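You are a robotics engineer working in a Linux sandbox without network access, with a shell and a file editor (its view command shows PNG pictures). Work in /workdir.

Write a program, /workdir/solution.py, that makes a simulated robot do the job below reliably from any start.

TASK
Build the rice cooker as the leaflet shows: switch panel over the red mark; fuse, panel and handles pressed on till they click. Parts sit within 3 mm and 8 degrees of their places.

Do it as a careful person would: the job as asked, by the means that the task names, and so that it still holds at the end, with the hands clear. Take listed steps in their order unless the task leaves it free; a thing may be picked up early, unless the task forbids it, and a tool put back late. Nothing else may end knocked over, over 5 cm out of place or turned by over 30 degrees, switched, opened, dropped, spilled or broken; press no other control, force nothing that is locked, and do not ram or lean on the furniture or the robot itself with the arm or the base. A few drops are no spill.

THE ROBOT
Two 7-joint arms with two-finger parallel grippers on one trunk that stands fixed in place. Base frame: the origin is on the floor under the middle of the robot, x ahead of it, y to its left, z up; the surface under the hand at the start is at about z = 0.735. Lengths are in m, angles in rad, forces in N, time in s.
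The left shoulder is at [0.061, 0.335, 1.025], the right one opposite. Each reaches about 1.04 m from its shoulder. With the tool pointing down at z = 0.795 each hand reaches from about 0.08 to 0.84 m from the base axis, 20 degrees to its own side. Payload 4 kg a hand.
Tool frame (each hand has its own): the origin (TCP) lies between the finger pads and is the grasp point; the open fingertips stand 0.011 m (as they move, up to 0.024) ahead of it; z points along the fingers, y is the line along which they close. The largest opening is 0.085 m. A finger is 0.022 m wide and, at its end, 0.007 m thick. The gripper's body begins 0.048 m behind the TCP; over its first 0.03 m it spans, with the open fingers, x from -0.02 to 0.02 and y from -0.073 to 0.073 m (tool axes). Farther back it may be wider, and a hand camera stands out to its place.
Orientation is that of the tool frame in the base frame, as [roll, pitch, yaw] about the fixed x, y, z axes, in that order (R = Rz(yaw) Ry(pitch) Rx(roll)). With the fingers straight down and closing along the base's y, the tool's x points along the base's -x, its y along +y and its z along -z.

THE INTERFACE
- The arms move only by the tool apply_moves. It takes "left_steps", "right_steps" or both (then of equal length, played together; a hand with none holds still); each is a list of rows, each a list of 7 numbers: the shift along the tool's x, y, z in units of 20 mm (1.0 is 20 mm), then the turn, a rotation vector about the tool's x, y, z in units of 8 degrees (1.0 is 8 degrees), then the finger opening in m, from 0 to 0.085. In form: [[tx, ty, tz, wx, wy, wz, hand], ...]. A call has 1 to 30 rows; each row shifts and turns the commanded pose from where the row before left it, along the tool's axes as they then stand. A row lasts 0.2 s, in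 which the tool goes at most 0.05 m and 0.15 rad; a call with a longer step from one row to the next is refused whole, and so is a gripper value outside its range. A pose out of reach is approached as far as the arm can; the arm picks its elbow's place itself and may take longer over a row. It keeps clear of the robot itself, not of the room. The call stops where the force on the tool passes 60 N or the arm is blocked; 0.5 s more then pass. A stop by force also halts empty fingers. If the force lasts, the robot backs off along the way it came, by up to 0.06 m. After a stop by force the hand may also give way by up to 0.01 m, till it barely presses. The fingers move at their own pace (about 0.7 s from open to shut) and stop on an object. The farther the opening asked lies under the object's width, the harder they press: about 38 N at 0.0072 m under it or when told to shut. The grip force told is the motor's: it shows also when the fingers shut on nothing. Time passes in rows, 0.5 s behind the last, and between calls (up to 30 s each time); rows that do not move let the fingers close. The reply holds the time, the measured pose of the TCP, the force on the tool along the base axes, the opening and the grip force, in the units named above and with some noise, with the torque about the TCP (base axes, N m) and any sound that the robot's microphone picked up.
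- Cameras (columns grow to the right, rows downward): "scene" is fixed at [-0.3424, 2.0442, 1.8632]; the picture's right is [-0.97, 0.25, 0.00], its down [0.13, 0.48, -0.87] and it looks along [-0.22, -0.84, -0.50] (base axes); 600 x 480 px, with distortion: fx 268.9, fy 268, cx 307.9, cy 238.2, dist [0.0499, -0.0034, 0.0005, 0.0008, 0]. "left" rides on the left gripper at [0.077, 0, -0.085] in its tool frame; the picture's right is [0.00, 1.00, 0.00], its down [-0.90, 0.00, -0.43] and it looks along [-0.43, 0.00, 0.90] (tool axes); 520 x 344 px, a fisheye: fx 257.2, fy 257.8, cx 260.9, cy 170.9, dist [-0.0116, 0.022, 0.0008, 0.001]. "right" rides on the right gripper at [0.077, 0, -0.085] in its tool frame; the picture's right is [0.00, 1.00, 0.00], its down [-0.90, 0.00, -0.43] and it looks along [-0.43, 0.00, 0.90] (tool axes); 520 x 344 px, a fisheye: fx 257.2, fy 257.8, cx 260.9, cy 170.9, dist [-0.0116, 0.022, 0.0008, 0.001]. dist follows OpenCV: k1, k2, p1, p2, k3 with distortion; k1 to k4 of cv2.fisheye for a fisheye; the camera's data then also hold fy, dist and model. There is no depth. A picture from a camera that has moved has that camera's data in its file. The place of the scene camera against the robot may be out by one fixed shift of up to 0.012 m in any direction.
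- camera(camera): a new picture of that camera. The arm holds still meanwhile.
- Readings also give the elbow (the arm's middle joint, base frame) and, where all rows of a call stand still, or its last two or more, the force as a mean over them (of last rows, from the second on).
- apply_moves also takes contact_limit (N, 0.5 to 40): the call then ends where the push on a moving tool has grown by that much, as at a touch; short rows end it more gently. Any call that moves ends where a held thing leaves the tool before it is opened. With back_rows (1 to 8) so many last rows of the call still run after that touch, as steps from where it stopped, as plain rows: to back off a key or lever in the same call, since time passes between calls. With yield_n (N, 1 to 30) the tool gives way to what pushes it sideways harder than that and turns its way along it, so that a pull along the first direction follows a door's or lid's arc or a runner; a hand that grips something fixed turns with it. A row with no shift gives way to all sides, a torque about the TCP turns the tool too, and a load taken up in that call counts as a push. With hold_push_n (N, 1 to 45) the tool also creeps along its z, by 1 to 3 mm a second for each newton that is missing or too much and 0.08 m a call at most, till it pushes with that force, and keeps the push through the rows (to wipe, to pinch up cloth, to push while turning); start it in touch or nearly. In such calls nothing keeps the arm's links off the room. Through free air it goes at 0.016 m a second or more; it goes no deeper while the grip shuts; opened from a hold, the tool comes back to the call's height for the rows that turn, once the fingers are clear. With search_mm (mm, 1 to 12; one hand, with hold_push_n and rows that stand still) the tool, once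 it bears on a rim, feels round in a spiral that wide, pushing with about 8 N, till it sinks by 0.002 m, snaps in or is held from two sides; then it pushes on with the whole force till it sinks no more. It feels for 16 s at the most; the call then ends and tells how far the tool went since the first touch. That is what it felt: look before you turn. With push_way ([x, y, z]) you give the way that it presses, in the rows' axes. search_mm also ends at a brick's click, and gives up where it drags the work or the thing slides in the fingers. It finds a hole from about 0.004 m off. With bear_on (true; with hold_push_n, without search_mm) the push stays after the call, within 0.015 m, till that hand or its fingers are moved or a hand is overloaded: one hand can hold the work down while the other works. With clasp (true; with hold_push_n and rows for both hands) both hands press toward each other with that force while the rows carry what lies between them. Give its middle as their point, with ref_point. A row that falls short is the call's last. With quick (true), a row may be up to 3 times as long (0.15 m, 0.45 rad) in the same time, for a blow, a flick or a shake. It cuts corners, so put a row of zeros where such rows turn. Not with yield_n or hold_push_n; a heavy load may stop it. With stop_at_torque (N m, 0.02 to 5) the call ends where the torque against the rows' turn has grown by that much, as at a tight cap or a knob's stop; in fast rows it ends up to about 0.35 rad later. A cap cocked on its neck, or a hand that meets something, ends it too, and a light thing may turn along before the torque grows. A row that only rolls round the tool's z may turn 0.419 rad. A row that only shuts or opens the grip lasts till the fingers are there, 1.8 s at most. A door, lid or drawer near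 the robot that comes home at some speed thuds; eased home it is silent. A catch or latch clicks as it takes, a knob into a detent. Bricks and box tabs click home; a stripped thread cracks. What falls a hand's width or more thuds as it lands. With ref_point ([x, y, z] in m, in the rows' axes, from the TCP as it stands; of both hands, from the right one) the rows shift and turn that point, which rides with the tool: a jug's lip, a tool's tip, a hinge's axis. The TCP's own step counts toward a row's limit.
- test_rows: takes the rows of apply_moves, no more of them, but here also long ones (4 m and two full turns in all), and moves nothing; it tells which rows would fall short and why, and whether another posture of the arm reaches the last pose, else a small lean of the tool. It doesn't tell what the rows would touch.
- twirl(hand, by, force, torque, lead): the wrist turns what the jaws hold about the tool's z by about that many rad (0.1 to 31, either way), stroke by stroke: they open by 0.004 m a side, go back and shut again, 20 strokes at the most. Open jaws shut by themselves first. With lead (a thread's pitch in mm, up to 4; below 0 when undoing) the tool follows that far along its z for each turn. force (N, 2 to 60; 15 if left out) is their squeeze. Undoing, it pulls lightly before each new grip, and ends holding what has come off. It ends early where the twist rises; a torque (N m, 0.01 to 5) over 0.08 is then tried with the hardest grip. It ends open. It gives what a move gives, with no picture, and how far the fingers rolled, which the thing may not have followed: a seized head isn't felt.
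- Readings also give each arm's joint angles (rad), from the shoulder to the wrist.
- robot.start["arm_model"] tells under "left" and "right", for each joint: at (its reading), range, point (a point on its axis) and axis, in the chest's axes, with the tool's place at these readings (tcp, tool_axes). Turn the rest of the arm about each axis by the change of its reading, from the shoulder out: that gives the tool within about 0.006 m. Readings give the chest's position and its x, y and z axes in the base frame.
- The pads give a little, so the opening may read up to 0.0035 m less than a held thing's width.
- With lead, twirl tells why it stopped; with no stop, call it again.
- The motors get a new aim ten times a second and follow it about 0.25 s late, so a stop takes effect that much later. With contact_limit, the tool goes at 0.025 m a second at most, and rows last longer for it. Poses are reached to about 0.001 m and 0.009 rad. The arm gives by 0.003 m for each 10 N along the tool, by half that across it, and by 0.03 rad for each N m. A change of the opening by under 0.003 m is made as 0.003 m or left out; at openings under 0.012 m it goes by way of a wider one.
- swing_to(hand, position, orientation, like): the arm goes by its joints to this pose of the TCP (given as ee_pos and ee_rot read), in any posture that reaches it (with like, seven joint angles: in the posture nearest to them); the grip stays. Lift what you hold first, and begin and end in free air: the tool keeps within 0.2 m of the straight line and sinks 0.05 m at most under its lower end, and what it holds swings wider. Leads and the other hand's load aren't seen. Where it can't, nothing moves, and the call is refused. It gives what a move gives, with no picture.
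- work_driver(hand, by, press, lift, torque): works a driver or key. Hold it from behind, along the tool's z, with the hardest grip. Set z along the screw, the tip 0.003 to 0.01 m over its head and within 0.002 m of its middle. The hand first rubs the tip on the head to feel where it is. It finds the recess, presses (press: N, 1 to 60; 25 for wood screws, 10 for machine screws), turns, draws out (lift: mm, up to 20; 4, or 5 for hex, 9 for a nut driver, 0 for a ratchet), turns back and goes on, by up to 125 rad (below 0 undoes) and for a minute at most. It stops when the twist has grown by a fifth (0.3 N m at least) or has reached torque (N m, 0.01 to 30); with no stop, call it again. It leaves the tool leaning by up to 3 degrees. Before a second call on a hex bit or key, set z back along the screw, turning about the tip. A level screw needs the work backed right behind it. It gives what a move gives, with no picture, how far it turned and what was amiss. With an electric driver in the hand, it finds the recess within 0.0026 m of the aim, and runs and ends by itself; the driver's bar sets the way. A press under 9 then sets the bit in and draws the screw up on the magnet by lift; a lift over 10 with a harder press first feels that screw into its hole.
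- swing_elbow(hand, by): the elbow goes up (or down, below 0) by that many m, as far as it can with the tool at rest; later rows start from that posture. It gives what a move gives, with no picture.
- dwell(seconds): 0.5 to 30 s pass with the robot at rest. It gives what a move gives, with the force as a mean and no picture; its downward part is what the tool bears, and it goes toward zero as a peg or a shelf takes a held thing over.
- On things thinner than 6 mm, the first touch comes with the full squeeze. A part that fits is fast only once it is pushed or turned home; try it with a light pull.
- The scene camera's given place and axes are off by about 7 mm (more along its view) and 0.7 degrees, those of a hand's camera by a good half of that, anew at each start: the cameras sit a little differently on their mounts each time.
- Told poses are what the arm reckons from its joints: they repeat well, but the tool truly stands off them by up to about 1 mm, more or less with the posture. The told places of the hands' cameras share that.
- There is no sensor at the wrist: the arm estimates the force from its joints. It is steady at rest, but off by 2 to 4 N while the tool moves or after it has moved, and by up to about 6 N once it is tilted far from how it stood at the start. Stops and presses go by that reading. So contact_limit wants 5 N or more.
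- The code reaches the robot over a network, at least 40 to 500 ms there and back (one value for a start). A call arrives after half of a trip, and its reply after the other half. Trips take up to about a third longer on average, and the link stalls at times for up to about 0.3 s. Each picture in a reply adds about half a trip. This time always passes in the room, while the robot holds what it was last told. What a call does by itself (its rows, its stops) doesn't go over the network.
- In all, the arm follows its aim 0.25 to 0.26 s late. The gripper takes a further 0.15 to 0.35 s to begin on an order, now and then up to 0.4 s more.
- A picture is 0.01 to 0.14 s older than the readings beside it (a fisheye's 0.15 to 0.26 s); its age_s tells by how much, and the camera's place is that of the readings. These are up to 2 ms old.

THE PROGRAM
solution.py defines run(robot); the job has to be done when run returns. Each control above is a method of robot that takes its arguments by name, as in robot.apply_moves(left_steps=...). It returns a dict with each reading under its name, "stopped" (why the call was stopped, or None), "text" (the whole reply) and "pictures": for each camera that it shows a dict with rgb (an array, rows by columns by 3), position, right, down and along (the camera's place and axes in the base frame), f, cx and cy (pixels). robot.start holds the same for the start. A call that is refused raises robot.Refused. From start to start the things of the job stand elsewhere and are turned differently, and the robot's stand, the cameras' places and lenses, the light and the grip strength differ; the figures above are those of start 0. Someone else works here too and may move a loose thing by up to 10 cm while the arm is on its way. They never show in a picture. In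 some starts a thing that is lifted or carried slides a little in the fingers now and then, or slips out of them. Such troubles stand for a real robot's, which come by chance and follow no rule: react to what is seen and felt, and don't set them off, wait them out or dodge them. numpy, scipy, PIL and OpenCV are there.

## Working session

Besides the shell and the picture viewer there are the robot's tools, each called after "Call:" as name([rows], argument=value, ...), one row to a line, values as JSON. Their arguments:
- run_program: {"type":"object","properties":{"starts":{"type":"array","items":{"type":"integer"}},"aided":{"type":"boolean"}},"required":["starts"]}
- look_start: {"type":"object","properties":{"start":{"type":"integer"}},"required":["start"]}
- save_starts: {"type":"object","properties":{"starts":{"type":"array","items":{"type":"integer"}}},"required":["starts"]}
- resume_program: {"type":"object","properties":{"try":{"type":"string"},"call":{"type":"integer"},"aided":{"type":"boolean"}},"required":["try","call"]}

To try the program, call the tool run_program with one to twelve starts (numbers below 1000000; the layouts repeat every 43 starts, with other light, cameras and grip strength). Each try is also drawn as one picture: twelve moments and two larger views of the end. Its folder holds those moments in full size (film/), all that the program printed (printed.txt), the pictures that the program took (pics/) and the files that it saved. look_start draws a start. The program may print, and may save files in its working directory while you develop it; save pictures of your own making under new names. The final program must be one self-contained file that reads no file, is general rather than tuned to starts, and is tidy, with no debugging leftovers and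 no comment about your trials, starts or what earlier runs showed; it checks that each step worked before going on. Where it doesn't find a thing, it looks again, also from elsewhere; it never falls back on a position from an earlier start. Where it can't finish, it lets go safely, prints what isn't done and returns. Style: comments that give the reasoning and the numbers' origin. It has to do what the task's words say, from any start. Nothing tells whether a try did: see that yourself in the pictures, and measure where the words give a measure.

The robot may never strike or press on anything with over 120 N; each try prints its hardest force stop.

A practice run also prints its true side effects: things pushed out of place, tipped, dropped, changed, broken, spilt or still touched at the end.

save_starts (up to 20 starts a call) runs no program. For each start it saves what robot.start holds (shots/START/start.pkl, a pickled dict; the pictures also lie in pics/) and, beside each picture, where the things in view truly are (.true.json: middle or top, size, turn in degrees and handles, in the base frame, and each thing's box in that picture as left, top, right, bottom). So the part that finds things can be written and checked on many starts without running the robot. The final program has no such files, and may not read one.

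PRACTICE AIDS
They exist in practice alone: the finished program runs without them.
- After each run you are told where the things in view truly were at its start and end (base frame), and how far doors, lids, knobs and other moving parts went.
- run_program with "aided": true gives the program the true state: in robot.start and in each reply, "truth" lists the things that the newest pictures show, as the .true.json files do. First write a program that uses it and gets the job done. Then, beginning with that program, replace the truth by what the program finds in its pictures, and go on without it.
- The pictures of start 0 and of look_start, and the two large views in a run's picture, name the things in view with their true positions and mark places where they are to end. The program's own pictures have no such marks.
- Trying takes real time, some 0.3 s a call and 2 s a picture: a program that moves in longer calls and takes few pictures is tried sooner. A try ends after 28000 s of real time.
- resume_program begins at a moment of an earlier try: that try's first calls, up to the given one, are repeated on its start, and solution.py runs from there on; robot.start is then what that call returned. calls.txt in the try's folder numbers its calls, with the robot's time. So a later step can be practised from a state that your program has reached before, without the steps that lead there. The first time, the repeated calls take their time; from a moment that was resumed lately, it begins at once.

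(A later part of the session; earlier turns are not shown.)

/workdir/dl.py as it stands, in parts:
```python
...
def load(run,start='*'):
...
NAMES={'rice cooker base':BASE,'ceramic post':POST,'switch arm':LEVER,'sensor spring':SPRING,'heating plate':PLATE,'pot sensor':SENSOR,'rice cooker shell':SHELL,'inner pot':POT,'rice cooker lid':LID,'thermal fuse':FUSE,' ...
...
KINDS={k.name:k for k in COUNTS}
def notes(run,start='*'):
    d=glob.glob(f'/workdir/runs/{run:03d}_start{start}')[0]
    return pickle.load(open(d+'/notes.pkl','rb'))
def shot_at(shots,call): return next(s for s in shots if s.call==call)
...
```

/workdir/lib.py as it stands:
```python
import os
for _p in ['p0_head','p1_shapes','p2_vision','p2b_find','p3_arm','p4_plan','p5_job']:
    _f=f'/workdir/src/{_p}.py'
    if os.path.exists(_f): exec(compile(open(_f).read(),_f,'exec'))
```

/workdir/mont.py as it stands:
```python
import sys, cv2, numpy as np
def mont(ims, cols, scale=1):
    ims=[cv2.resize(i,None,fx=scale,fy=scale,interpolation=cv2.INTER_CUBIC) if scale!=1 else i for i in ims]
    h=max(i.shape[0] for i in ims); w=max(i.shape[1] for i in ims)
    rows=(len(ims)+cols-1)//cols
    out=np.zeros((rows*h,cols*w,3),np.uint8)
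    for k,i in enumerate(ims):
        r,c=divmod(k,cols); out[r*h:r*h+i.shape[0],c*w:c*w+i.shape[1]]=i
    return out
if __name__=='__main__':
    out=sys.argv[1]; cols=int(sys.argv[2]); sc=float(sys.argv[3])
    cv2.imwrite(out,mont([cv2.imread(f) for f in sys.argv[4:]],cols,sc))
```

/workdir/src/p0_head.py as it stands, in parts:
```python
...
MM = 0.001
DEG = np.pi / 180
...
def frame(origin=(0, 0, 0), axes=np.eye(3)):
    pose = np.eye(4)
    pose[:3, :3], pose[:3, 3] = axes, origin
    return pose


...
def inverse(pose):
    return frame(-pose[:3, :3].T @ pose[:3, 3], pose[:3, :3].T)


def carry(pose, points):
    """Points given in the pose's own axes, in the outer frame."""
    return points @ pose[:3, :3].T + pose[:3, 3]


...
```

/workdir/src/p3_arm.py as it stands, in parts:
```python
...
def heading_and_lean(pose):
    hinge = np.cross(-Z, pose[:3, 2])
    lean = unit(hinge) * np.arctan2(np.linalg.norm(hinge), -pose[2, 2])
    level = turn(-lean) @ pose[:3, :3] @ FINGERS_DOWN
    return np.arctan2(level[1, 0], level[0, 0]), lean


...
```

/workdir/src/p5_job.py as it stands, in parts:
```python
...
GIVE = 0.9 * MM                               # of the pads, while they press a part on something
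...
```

View /workdir/v/a.png

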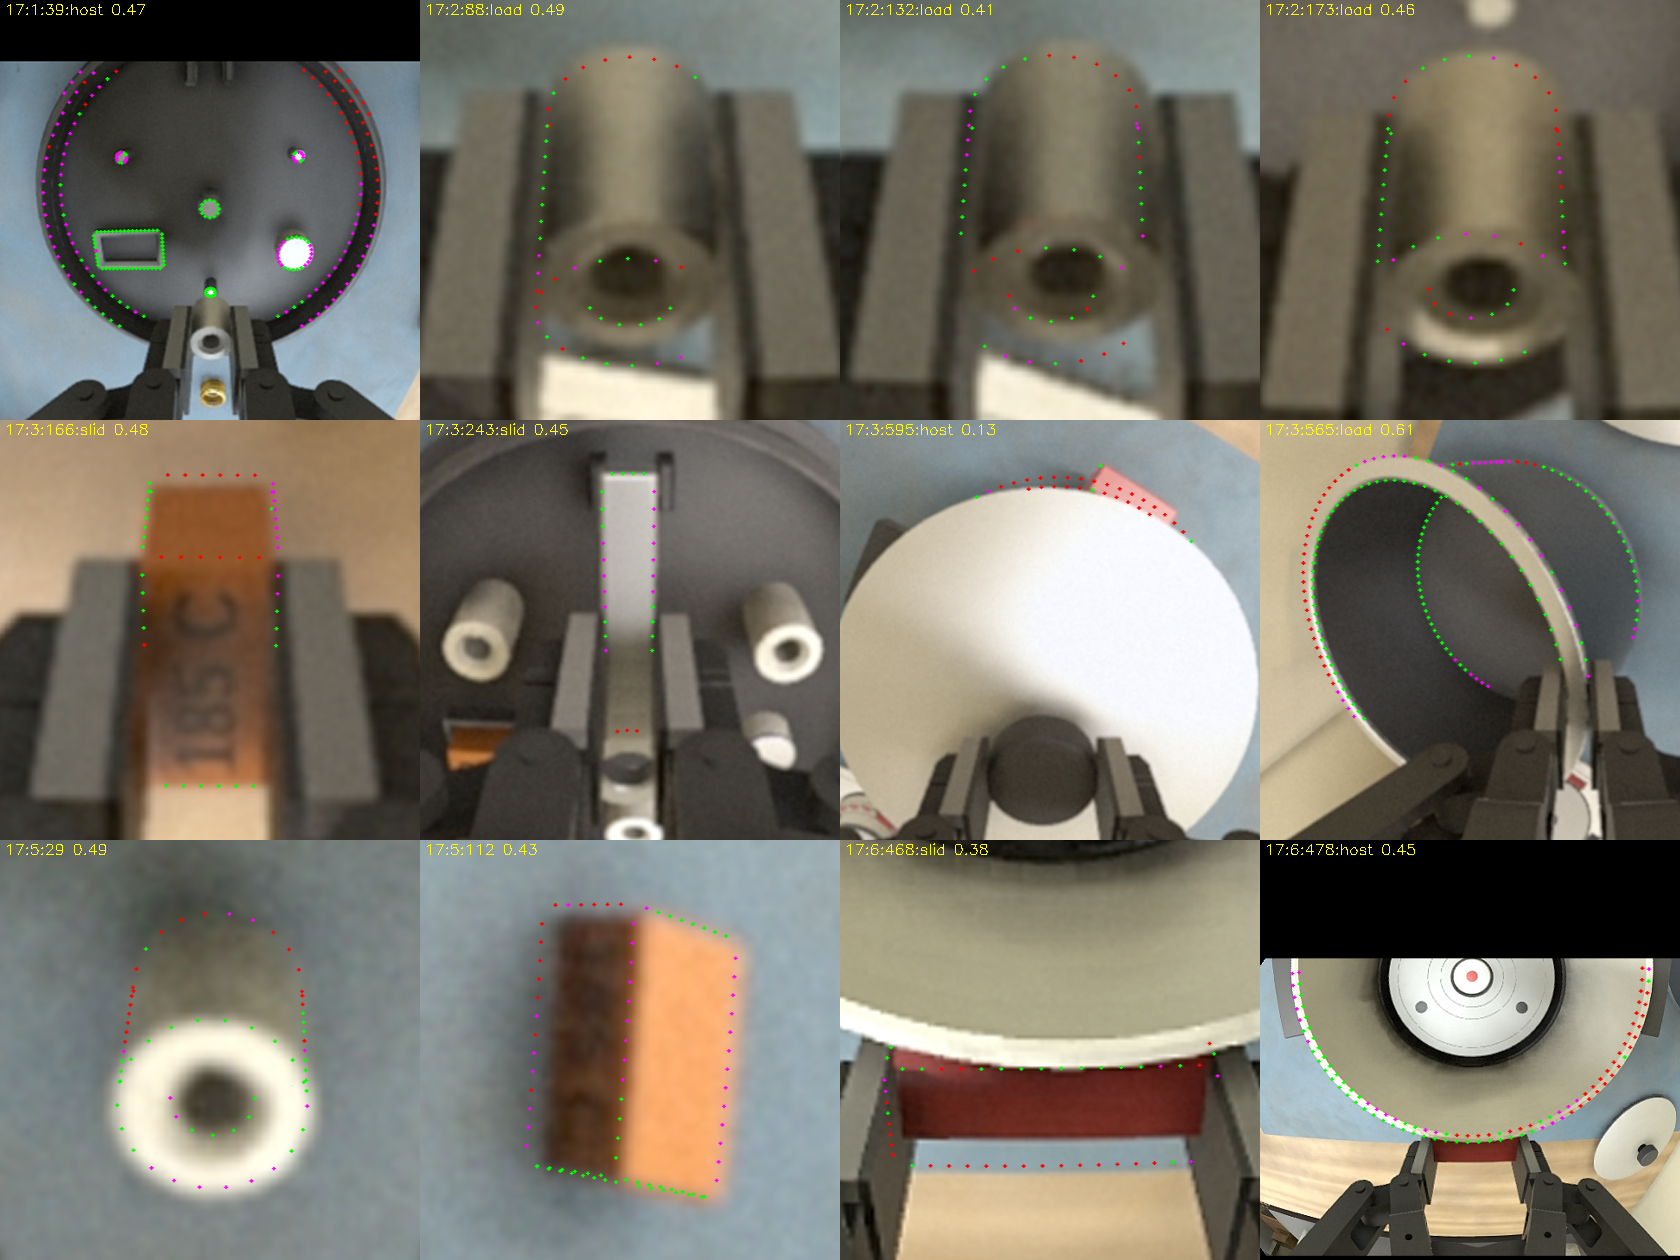

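```bash
cd /workdir && cat > t9.py <<'E'
from dl import *
import sys
# true displacement in the tool frame between the looks of one carry
for a in sys.argv[1:]:
  run,_,st=a.partition(':')
  for d in sorted(glob.glob(f'/workdir/runs/{int(run):03d}_start{st or "*"}')):
    st=int(d.split('start')[1]);L,shots=load(int(run),st);N=notes(int(run),st);ref=None;n_c=0
    for i,n in enumerate(N):
        if n[1] not in('loose','load'): continue
        k=KINDS[n[2]];s=shot_at(shots,n[0]);c=carry(n[3],(k.low+k.high)/2)
        same=[t for t in s.truth if NAMES.get(t['name']) is k]
        if not same: continue
        t=min(same,key=lambda t:np.linalg.norm(t['centre']-c))
        if n[1]=='loose':
            g=next((j for j in range(n[0],len(L)) if L[j][0]=='apply_moves' and L[j][2][s.side+'_grip_force']>10),None)
            if g is None: continue
            r=L[g][2];tool=frame(r[s.side+'_ee_pos'],Rotation.from_euler('xyz',r[s.side+'_ee_rot']).as_matrix())
            ref=(carry(inverse(tool),np.array(t['centre'])+GIVE*Z),t['yaw']-heading_and_lean(tool)[0]/DEG,t['tilt']);n_c+=1;continue
        now=carry(inverse(s.tool),np.array(t['centre']));dd=(now-ref[0])/MM
        if np.linalg.norm(dd)>2.2: print(st,n[0],k.name,'shift',np.round(dd,1),'gravity',np.round(-s.tool[2,:3],2),'dyaw',round((t['yaw']-heading_and_lean(s.tool)[0]/DEG-ref[1]+180)%360-180),'tilt',ref[2],t['tilt'])
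    print('start',st,n_c,'looks')
E
python t9.py 16 17; grep -h "mark \[" runs/01[67]*/dev.txt | awk '{print $(NF-4),$(NF-3),$(NF-2),$(NF-1),$NF}' | sort -u | sort -k1,3 -k4n | tr '\n' ';'
```

```text
0 265 heating plate shift [-2.1  1.1  1. ] gravity [ 0.   -0.01  1.  ] dyaw 0 tilt 0 1
start 0 22 looks
start 1 8 looks
start 1 3 looks
start 2 5 looks
3 356 switch arm shift [-2.1  0.4 -1.3] gravity [-0.06 -0.    1.  ] dyaw -1 tilt 0 2
3 409 heating plate shift [-1.9 -1.1 -0.1] gravity [-0.01  0.    1.  ] dyaw -1 tilt 0 0
3 565 inner pot shift [-0.3  1.6  1.5] gravity [-0.    0.34  0.94] dyaw -1 tilt 0 2
3 571 inner pot shift [0.1 2.4 2.2] gravity [-0.02  0.37  0.93] dyaw -1 tilt 0 1
start 3 23 looks
start 4 3 looks
5 176 thermal fuse shift [ 0.4  3.  -0.3] gravity [-0. -0.  1.] dyaw 1 tilt 0 1
5 181 thermal fuse shift [0.4 2.6 0.5] gravity [-0.  0.  1.] dyaw 1 tilt 0 0
5 457 switch panel shift [0.6 2.3 0.1] gravity [-0.13 -0.    0.99] dyaw 1 tilt 0 1
start 5 23 looks
6 468 switch panel shift [-0.5  0.5  4.5] gravity [-0.12 -0.    0.99] dyaw 0 tilt 0 1
6 473 switch panel shift [-1.4  0.5  4. ] gravity [ 0.11 -0.01  0.99] dyaw 0 tilt 0 14
6 478 switch panel shift [-0.5  0.7  4.3] gravity [ 0.1 -0.   1. ] dyaw 0 tilt 0 13
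start 6 29 looks
[-0. -0. -1.] 5.6 0.08;[-0. -0. -1.] 6.8 0.0;[-0. -0. -1.] 8.8 0.02;[-0. -0. -1.] 8.9 1.02;[-0. -1. -0.] 5.9 0.04;[-0. -1. -0.] 6.1 0.01;[-0. -1. -0.] 7.5 0.04;[-0. -1. -0.] 8.1 0.08;[-0. -1. -0.] 8.3 0.02;[-0. -1. -0.] 8.6 0.01;[-0. -1. -0.] 9.7 0.08;[-0. -1. -0.] 9.7 0.09;[-0. -1. -0.] 10.1 0.02;[-0. -1. -0.] 10.5 0.02;[-0. -1. -0.] 13.0 0.15;[-0. -1. -0.] 13.0 0.16;[0. 0. 1.] 2.6 0.44;[0. 0. 1.] 2.7 0.12;[0. 0. 1.] 2.7 0.36;[0. 0. 1.] 2.7 0.39;[0. 0. 1.] 2.8 0.09;[0. 0. 1.] 2.9 0.04;[0. 0. 1.] 2.9 0.06;[0. 0. 1.] 2.9 0.23;[0. 0. 1.] 3.0 0.26;[0. 0. 1.] 3.1 0.04;[0. 0. 1.] 3.1 0.07;[0. 0. 1.] 3.1 0.08;[0. 0. 1.] 3.1 0.31;
```

```bash
cd /workdir && ls && wc -l src/*.py && cat b.sh build.py && cat src/p0_head.py src/p1_shapes.py
```

```text
__pycache__
b.sh
build.py
cal.pkl
cal0.pkl
dl.py
f.py
fix_l0.npy
fix_r0.npy
geo.py
kin.py
lib.py
m1.py
m2.py
m3.py
m4.py
m5.py
meas.py
mont.py
pics
raw.py
runs
see.py
shots
solution.py
src
start0
t1.py
t2.py
t3.py
t4.py
t5.py
t6.py
t7.py
t8.py
t9.py
tc.py
tf.py
tf2.py
tg.py
tm.py
tp.py
v
xlib.py
  158 src/dev.py
   86 src/p0_head.py
  349 src/p1_shapes.py
  227 src/p2_vision.py
  182 src/p2b_find.py
  179 src/p3_arm.py
  299 src/p4_plan.py
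  395 src/p5_job.py
   77 src/x.py
 1952 total
cd /workdir && python build.py p0_head p1_shapes p2_vision p2b_find p3_arm p4_plan p5_job dev "$@" && python -m py_compile solution.py
import sys
parts=sys.argv[1:]
open('/workdir/solution.py','w').write(''.join(open(f'/workdir/src/{p}.py').read() for p in parts))
"""Build the rice cooker of the leaflet, part by part.

The program keeps a model of the bench: every part is a few boxes and tubes with a pose.
The hand cameras find the parts by their outlines and colours, and each pose is fitted
anew just before the part is gripped or something is put on it. A small planner chooses
hand, grip and way so that nothing is touched; a part that lies on its side, or that no
single grip can bring to its seat, is first stood on a free spot of the bench. Every part
is looked at in its seat before the next one is fetched.

Lengths are in metres (MM turns millimetres into them), poses are 4 x 4 matrices in the
robot's base frame.
"""
import copy
import heapq
import itertools
from collections import namedtuple
from contextlib import contextmanager
from functools import cache, cached_property

import cv2
import numpy as np
from scipy.spatial.transform import Rotation

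MM = 0.001
DEG = np.pi / 180
X, Y, Z = np.eye(3)
BENCH_Z = 0.735                       # the top of the bench, as the task gives it


class Trouble(Exception):
    """A step did not come off; the text says what was seen or felt."""


# ---------------------------------------------------------------- poses

def turn(vector):
    """The rotation matrix of a rotation vector."""
    return cv2.Rodrigues(np.asarray(vector, float))[0]


def turn_vector(matrix):
    return Rotation.from_matrix(matrix).as_rotvec()


def frame(origin=(0, 0, 0), axes=np.eye(3)):
    pose = np.eye(4)
    pose[:3, :3], pose[:3, 3] = axes, origin
    return pose


def spin(angle):
    return frame(axes=turn(angle * Z))


def raised(pose, height):
    return frame(height * Z) @ pose


def inverse(pose):
    return frame(-pose[:3, :3].T @ pose[:3, 3], pose[:3, :3].T)


def carry(pose, points):
    """Points given in the pose's own axes, in the outer frame."""
    return points @ pose[:3, :3].T + pose[:3, 3]


def nudged(pose, step, axes, pivot):
    """The pose shifted by step[:3] and turned about the pivot by step[3:], both in these axes."""
    rotation = turn(axes @ step[3:])
    return frame(pivot - rotation @ pivot + axes @ step[:3], rotation) @ pose


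def apart(a, b):
    """The distance and the angle between two poses."""
    cosine = (np.trace(a[:3, :3].T @ b[:3, :3]) - 1) / 2
    return np.linalg.norm(a[:3, 3] - b[:3, 3]), np.arccos(np.clip(cosine, -1, 1))


def unit(vectors):
    return vectors / (np.linalg.norm(vectors, axis=-1, keepdims=True) + 1e-12)


def polar(radius, degrees):
    return radius * np.cos(degrees * DEG), radius * np.sin(degrees * DEG)


# ---------------------------------------------------------------- shapes (built from millimetres)
# An edge sample is a row of seven numbers: a point, the tangent there, and a polarity:
# +1 where the inside of the outline is the brighter side, -1 the darker, 0 if it varies.

def line(start, end, polarity=0):
    start, end = np.array(start) * MM, np.array(end) * MM
    count = int(np.clip(np.linalg.norm(end - start) / (2 * MM), 3, 16))
    share = (np.arange(count)[:, None] + 1) / (count + 1)
    return np.c_[start + share * (end - start), np.tile([*unit(end - start), polarity], (count, 1))]


def circle(radius, z, at=(0, 0), polarity=0):
    count = int(np.clip(3 * radius, 12, 90))
    angle = np.arange(count) * 2 * np.pi / count
    cos, sin, one = np.cos(angle), np.sin(angle), np.ones(count)
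    return np.c_[np.c_[at[0] + radius * cos, at[1] + radius * sin, z * one] * MM,
                 -sin, cos, 0 * one, polarity * one]


def rectangle(xs, ys, z, polarity=0):
    corners = [(xs[0], ys[0], z), (xs[1], ys[0], z), (xs[1], ys[1], z), (xs[0], ys[1], z)]
    return np.vstack([line(corners[i - 1], corners[i], polarity) for i in range(4)])


def slab(low, high, eye, rays):
    """Where rays enter and leave the space between two values of each coordinate."""
    rays = np.where(np.abs(rays) < 1e-9, 1e-9, rays)
    first, second = (low - eye) / rays, (high - eye) / rays
    return np.minimum(first, second), np.maximum(first, second)


SKIN = 0.3 * MM     # rays meet a solid this far under its surface, so it does not hide its own edges


class Box:
    def __init__(self, xs, ys, zs):
        self.spans = [sorted(xs), sorted(ys), sorted(zs)]
        self.low, self.high = np.array(self.spans).T * MM

    def distance(self, points):
        out = np.maximum(self.low - points, points - self.high)
        return np.linalg.norm(np.maximum(out, 0), axis=1) + np.minimum(out.max(1), 0)

    def hit(self, eye, rays):
        """How far each ray goes before it meets the solid."""
        enter, leave = slab(self.low + SKIN, self.high - SKIN, eye, rays)
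        enter, leave = enter.max(1), leave.min(1)
        return np.where((enter < leave) & (leave > 0), enter, np.inf)

    def top(self, polarity):
        xs, ys, zs = self.spans
        return rectangle(xs, ys, zs[1], polarity)

    def edges(self):
        xs, ys, zs = self.spans
        return np.vstack([rectangle(xs, ys, z) for z in zs]
                         + [line((x, y, zs[0]), (x, y, zs[1])) for x in xs for y in ys])


class Tube:
    """An upright cylinder, with a bore or without."""

    def __init__(self, radius, zs, bore=0, at=(0, 0)):
        self.sizes = radius, zs, at
        self.radius, self.bore, self.at = radius * MM, bore * MM, np.array(at) * MM
        self.low = np.r_[self.at - self.radius, zs[0] * MM]
        self.high = np.r_[self.at + self.radius, zs[1] * MM]

    def distance(self, points):
        radius = np.linalg.norm(points[:, :2] - self.at, axis=1)
        across = np.maximum(radius - self.radius, self.bore - radius if self.bore else -1)
        along = np.maximum(self.low[2] - points[:, 2], points[:, 2] - self.high[2])
        return (np.hypot(np.maximum(across, 0), np.maximum(along, 0))
                + np.minimum(np.maximum(across, along), 0))

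    def _within(self, radius, eye, rays):
        offset = eye[:2] - self.at
        square = (rays[:, :2] ** 2).sum(1) + 1e-12
        middle = -rays[:, :2] @ offset / square
        rest = middle ** 2 - (offset @ offset - radius ** 2) / square
        half = np.where(rest > 0, np.sqrt(np.abs(rest)), -np.inf)
        return middle - half, middle + half

    def hit(self, eye, rays):
        enter, leave = slab(self.low[2] + SKIN, self.high[2] - SKIN, eye[2], rays[:, 2])
        near, far = self._within(self.radius - SKIN, eye, rays)
        enter, leave = np.maximum(enter, near), np.minimum(leave, far)
        if self.bore:
            near, far = self._within(self.bore + SKIN, eye, rays)
            enter = np.where((near < enter) & (enter < far), far, enter)
        return np.where((enter < leave) & (leave > 0), enter, np.inf)

    def edges(self):
        radius, zs, at = self.sizes
        return np.vstack([circle(radius, z, at) for z in zs])

    def flanks(self, eye):
        """The two straight lines of its outline, seen from the eye."""
        radius, zs, at = self.sizes
        offset = eye[:2] - self.at
        heading = np.arctan2(offset[1], offset[0])
        spread = np.arccos(min(1, self.radius / np.linalg.norm(offset)))
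        feet = [np.add(at, polar(radius, (heading + side * spread) / DEG)) for side in (-1, 1)]
        return np.vstack([line((*foot, zs[0]), (*foot, zs[1])) for foot in feet])


Pinch = namedtuple("Pinch", "point direction width cost")
Mark = namedtuple("Mark", "normal light dark channel contrast size")


class Kind:
    """A sort of part, upright, with the origin in the middle of its underside.

    solids:  what the hand must keep clear of, and what hides other things
    edges:   what the cameras see of it; flanked are the tubes whose sides show as well
    alike:   the turns that leave it the same; a round part has them in steps of 15 degrees
    pinches: where the fingers may close
    bite:    how far under its top the fingertips may reach, in mm
    rests:   the ways it can lie on the bench besides upright
    spare:   how much wider than the part the fingers come down, in mm
    release: how far they open to let it go, in mm
    marks:   what tells apart the faces that its outline leaves alike
    """

    def __init__(self, name, solids, edges, colour, folds, pinches=(), bite=0, spare=12, release=6,
                 flanked=(), flips=False, rests=(), marks=()):
        self.name, self.solids, self.colour = name, solids, colour
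        self.flanked, self.marks = flanked, marks
        self.edges = np.vstack(edges)
        self.low = np.min([solid.low for solid in solids], axis=0)
        self.high = np.max([solid.high for solid in solids], axis=0)
        self.middle = np.r_[0, 0, self.high[2] / 2]
        self.folds, self.round, self.rests = folds, folds == ROUND, [np.eye(3), *rests]
        self.alike = [spin(2 * np.pi * i / folds) for i in range(folds)]
        if flips:
            over = frame(2 * self.middle, turn(np.pi * X))
            self.alike += [pose @ over for pose in self.alike]
        self.pinches, self.bite, self.spare, self.release = pinches, bite * MM, spare * MM, release * MM
        self.skin = np.vstack([solid.edges()[::2, :3] for solid in solids])
        self.reach = np.linalg.norm(self.skin - self.middle, axis=1).max()
        cloud = np.random.default_rng(0).uniform(self.low, self.high, (3000, 3))
        self.core = cloud[self.distance(cloud) < -0.5 * MM][:80]

    def distance(self, points):
        return np.min([solid.distance(points) for solid in self.solids], axis=0)


ROUND = 24
RED, GREEN = 0, 1
ON_SIDE, ON_END = turn(np.pi / 2 * X), turn(np.pi / 2 * Y)
HEADINGS = range(0, 360, 15)
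PIN_CIRCLE = [polar(42, angle) for angle in (90, 210, 330)]
SOCKET = polar(44, 30)
THERMOSTAT = polar(44, 150)
FRONT_BLADE, FRONT_LEDGE = 91.8, 6      # radius of the blade, height of the ledge under it
SIDE_BLADE, SIDE_LEDGE = 95, 68


def pinch(x, y, degrees, width, cost=0):
    return Pinch(np.array([x, y, 0]) * MM, np.array([*polar(1, degrees), 0]), width * MM, cost)


def across(width):
    """Pinches through the axis of a round part."""
    return [pinch(0, 0, angle, width) for angle in HEADINGS if angle < 180]


def on_wall(inner, outer):
    """Pinches with one finger on either side of a ring."""
    return [pinch(*polar((inner + outer) / 2, angle), angle, outer - inner) for angle in HEADINGS]


def under_flange(wall, flange, overhang, width, lean):
    """Pinches on a flanged rim. Upright pads would touch the flange alone, and the pot would
    swing about it; so they lean until the outer fingertip props the wall below."""
    pinches = []
    for angle in HEADINGS:
        out = np.array([*polar(1, angle), 0])
        direction = np.cos(lean * DEG) * out - np.sin(lean * DEG) * Z
        tip = wall * out + (flange - overhang / np.tan(lean * DEG)) * Z - width / 2 * direction
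        pinches.append(Pinch(tip * MM, direction, width * MM, 0))
    return pinches


def patch(xs, ys, zs):
    return np.array(list(itertools.product(xs, ys, zs))) * MM


def block(name, length, width, height, colour, folds, **more):
    """Pinches through the middle, and 5 mm off it to keep the fingers farther from something."""
    box = Box((-length / 2, length / 2), (-width / 2, width / 2), (0, height))
    pinches = [Pinch((height / 2 * Z + offset) * MM, axis, size * MM, 0.3 * offset.any())
               for axis, size in ((X, length), (Y, width), (Z, height))
               for offset in (0 * X, *(5 * np.eye(3)), *(-5 * np.eye(3))) if offset @ axis == 0]
    return Kind(name, [box], [box.edges()], colour, folds, pinches, **more)


# All sizes were triangulated from close pictures of the parts.
# The base's red mark, the shell's front ledge and the switch arm's bar point along -y.
SOCKET_BOX = Box((SOCKET[0] - 16.4, SOCKET[0] + 16.4), (SOCKET[1] - 9.4, SOCKET[1] + 9.4), (8, 14))
BASE = Kind(
    "base",
    [Tube(81, (0, 8)), Tube(81, (8, 16), 72), Tube(76.5, (16, 26), 72), Tube(4.8, (8, 26)),
     Tube(8, (8, 18.7), at=THERMOSTAT), *[Tube(3, (8, 18), at=pin) for pin in PIN_CIRCLE],
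     SOCKET_BOX,
     Box((-9.5, -5.5), (-62, -50), (8, 18)), Box((5.5, 9.5), (-62, -50), (8, 18))],
    [circle(72, 25.7, polarity=-1), circle(72, 8.4, polarity=1), circle(81, 15.7),
     circle(3.6, 26, polarity=1), circle(8, 18.7, THERMOSTAT, 1),
     *[circle(2.2, 18, pin, 1) for pin in PIN_CIRCLE], SOCKET_BOX.top(1)],
    "dark", 1)
POST_TUBE = Tube(7.6, (0, 22), 3.3)
POST = Kind("ceramic post", [POST_TUBE], [POST_TUBE.edges(), circle(3.4, 20.7)], "pale", ROUND,
            across(15.2), bite=15, flanked=[POST_TUBE], flips=True)
LETTERS = patch(range(-10, 11), (-1.5, 0, 1.5), [16])
FUSE = block("thermal fuse", 26, 12, 16, "orange", 2, bite=8, rests=[ON_SIDE],
             marks=[Mark(Z, LETTERS, LETTERS, RED, 0.12, 3 * MM)])
LEVER = Kind(
    "switch arm", [Tube(11, (0, 8), 5.5), Box((-4.5, 4.5), (-67, -9), (0, 8))],
    [circle(11, 8), circle(6.3, 8, polarity=-1), line((-4.5, -12, 8), (-4.5, -67, 8)),
     line((4.5, -67, 8), (4.5, -12, 8)), line((-4.5, -67, 8), (4.5, -67, 8))],
    "pale", 1, [pinch(0, -28, 0, 9), *[pinch(0, 0, angle, 22, 1.5) for angle in (0, 20, -20, 40, -40)]], bite=6)
SPRING_TUBE = Tube(8, (0, 12), 6)
SPRING = Kind("sensor spring", [SPRING_TUBE], [circle(8.05, z, polarity=1) for z in (1, 11.3)],
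              "gold", ROUND, across(16), bite=9, flanked=[SPRING_TUBE], flips=True)
# A flat pad, 22 mm wide, meets the plate's bore 8.3 mm from its middle.
PLATE = Kind(
    "heating plate", [Tube(60, (11, 19), 13.8), *[Tube(3, (0, 11), at=pin) for pin in PIN_CIRCLE]],
    [circle(60, 19), circle(60.2, 11), circle(14.1, 18.7), *[circle(4.2, 19, pin) for pin in PIN_CIRCLE]],
    "pale", 3, on_wall(8.3, 60), bite=9, spare=8)
SENSOR_TUBE = Tube(12.4, (0, 16))
SENSOR = Kind("pot sensor", [SENSOR_TUBE], [SENSOR_TUBE.edges(), circle(3.8, 16)], "pale", ROUND,
              across(24.8), bite=9, flanked=[SENSOR_TUBE])
SHELL_TUBE = Tube(81, (0, 100), 77)
LEDGES = [Box((-20.5, 20.5), (-100, -80), (0, FRONT_LEDGE)),
          *[Box((80 * s, 102 * s), (-15.3, 15.3), (SIDE_LEDGE - 4, SIDE_LEDGE)) for s in (-1, 1)]]
BLADES = [Box((-10, 10), (-FRONT_BLADE - 2, -FRONT_BLADE + 2), (FRONT_LEDGE, 20.6)),
          *[Box((SIDE_BLADE * s - 2.2, SIDE_BLADE * s + 2.2), (-10, 10), (SIDE_LEDGE, 78.6)) for s in (-1, 1)]]
SHELL = Kind(
    "shell", [SHELL_TUBE, *LEDGES, *BLADES],
    [circle(81, 100, polarity=1), circle(77, 99.7, polarity=-1), circle(81, 0), circle(77, 1),
     *[box.top(-1) for box in LEDGES], *[box.top(1) for box in BLADES]],
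    "pale", 1, on_wall(76.2, 81), bite=20, spare=20, flanked=[SHELL_TUBE])
LAMPS = Mark(-Y, patch((-12, -10, 10, 12), [-8], (46, 48)), patch((-19, -2, 2, 19), [-8], (46, 48)), GREEN, 0.4, 8 * MM)
SLOT = Mark(-Z, patch((-19, -17, 17, 19), (-1, 1), [0]), patch((-7, -3, 3, 7), (-1, 1), [0]), RED, 0.15, 8 * MM)
PANEL = block("switch panel", 46, 16, 56, "red", 1, bite=20, rests=[ON_SIDE], marks=[LAMPS, SLOT])
HANDLE = block("side handle", 46, 22, 17, "dark", 2, bite=11)
POT_TUBE = Tube(71.8, (7, 89), 68.7)
POT = Kind(
    "inner pot", [POT_TUBE, Tube(77, (86, 89.4), 68.7), Tube(69, (0, 10))],
    [circle(77, 89.4, polarity=1), circle(68.7, 89, polarity=-1), circle(71.8, 7), circle(68.7, 10)],
    "dark", ROUND, under_flange(71.8, 86, 4.3, 8.5, 20), spare=24, release=20, flanked=[POT_TUBE])
KNOB_TUBE = Tube(15, (31, 42))
LID = Kind(
    "lid", [Tube(66, (0, 8)), Tube(78, (8, 10.6)), Tube(55, (10, 17)), Tube(30, (17, 22)),
            Tube(7, (22, 31)), KNOB_TUBE],
    [circle(78, 10.6), circle(15.3, 42)], "pale", ROUND, across(30), bite=12, spare=16,
    flanked=[KNOB_TUBE])

COUNTS = {SHELL: 1, BASE: 1, POT: 1, LID: 1, PLATE: 1,
          PANEL: 1, FUSE: 1, LEVER: 1, HANDLE: 2, SENSOR: 1, SPRING: 1, POST: 3}
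LARGE = [SHELL, BASE, POT, LID, PLATE]


def obstacle(name, solid):
    return Kind(name, [solid], [solid.edges()], None, 1)


# The furniture keeps its place around the middle of the blue mat (x ahead, y to the left).
MAT_HALF = np.array([185, 350]) * MM
WALL = obstacle("wall", Box((-700, 700), (-500, -385), (-100, 900)))
NEXT_PLACE = obstacle("next workplace", Box((-200, 400), (375, 1000), (0, 70)))
LEAFLET = obstacle("leaflet", Box((0, 60), (-215, 215), (0, 340)))
LEAFLET_ON_MAT = frame((175 * MM, 0, 0), turn(37 * DEG * Y))
IDLE_HAND = obstacle("other hand", Tube(105, (-30, 400)))


class Thing:
    def __init__(self, kind, pose):
        self.kind, self.pose = kind, pose
        self.host = self.seat = None  # what it sits on once it is fitted, and where in that frame
        self.faces_known = not kind.marks

    @property
    def middle(self):
        return carry(self.pose, self.kind.middle)

    def distance(self, points):
        return self.kind.distance(carry(inverse(self.pose), points))

    def hit(self, eye, rays):
        eye, rays = carry(inverse(self.pose), eye), rays @ self.pose[:3, :3]
        enter, leave = slab(self.kind.low, self.kind.high, eye, rays)
        near, length = enter.max(1) < leave.min(1), np.full(len(rays), np.inf)
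        if near.any():
            length[near] = np.min([solid.hit(eye, rays[near]) for solid in self.kind.solids], axis=0)
        return length


def resting(kind, x, y, heading, rest=np.eye(3)):
    """The pose of a part that rests on the bench with its middle over x, y."""
    axes = turn(heading * Z) @ rest
    middle = axes @ kind.middle
    return frame((x - middle[0], y - middle[1], BENCH_Z - (kind.skin @ axes[2]).min()), axes)


# ---------------------------------------------------------------- the gripper

CAMERA = np.array([0.077, 0, -0.085])         # in the tool frame, as the task gives them
CAMERA_AXES = np.array([[0, 1, 0], [-0.9026, 0, -0.4305], [-0.4305, 0, 0.9026]]).T
WRIST = 0.31                                  # from the tool point back to the wrist's middle
PAD = 11 * MM                                 # half a finger's width


def tip_ahead(opening):
    """How far the fingertips stand ahead of the tool point: they swing on 57.5 mm links,
    from 11 mm when open to 24 mm when shut."""
    return np.sqrt(0.0575 ** 2 - (opening / 2 - 0.0055) ** 2) - 0.033


@cache
def hand_balls(opening):
    """Balls (x, y, z, radius) that cover the hand, measured in pictures of one hand by the other.
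    The fingers are bare points; all the rest is made some 4 mm too large."""
    half, tip = opening / 2 / MM, tip_ahead(opening) / MM
    balls = [(x, side * (half + y), tip - back, 0)
             for side in (-1, 1) for x in (-11, -4, 4, 11)
             for back, thick in ((0, 7), (5, 9), (11, 11), (18, 13), (26, 14), (36, 15))
             for y in (0, thick)]
    for side, x in itertools.product((-1, 1), (-9, 9)):
        balls += [(x, side * (half + y), tip - 50, 12) for y in (8, 24)]
        balls += [(x, side * y, z, 14) for y, z in ((half / 2 + 42, -58), (60, -80), (30, -60))]
    balls += [(x, y, -60, 13) for x in (-9, 9) for y in (-12, 12)]
    balls += [(0, 0, -85, 30), (-43, -10, -92, 18), (-43, 10, -92, 18), (-43, 0, -108, 22),
              (82, 0, -98, 27), (55, 0, -115, 18), (60, -25, -148, 29), (60, 25, -148, 29)]
    balls += [(0, 0, z, 44) for z in (-125, -160, -195)]
    balls += [(0, 0, z, 56) for z in (-235, -275, -310)]
    return np.array(balls) * MM


def hand_screens(opening):
    """Boxes that hide from the hand's camera what the fingers and their links hide."""
    half, tip = opening / 2 / MM, tip_ahead(opening) / MM
    boxes = [Box((-21, 21), (-78, 78), (-100, tip - 52))]
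    for side in (-1, 1):
        boxes += [Box((-12.5, 12.5), (side * half, side * (half + 15)), (tip - 40, tip + 1.5)),
                  Box((-21, 21), (side * (half - 3), side * (half + 36)), (-60, tip - 36))]
    return boxes
```

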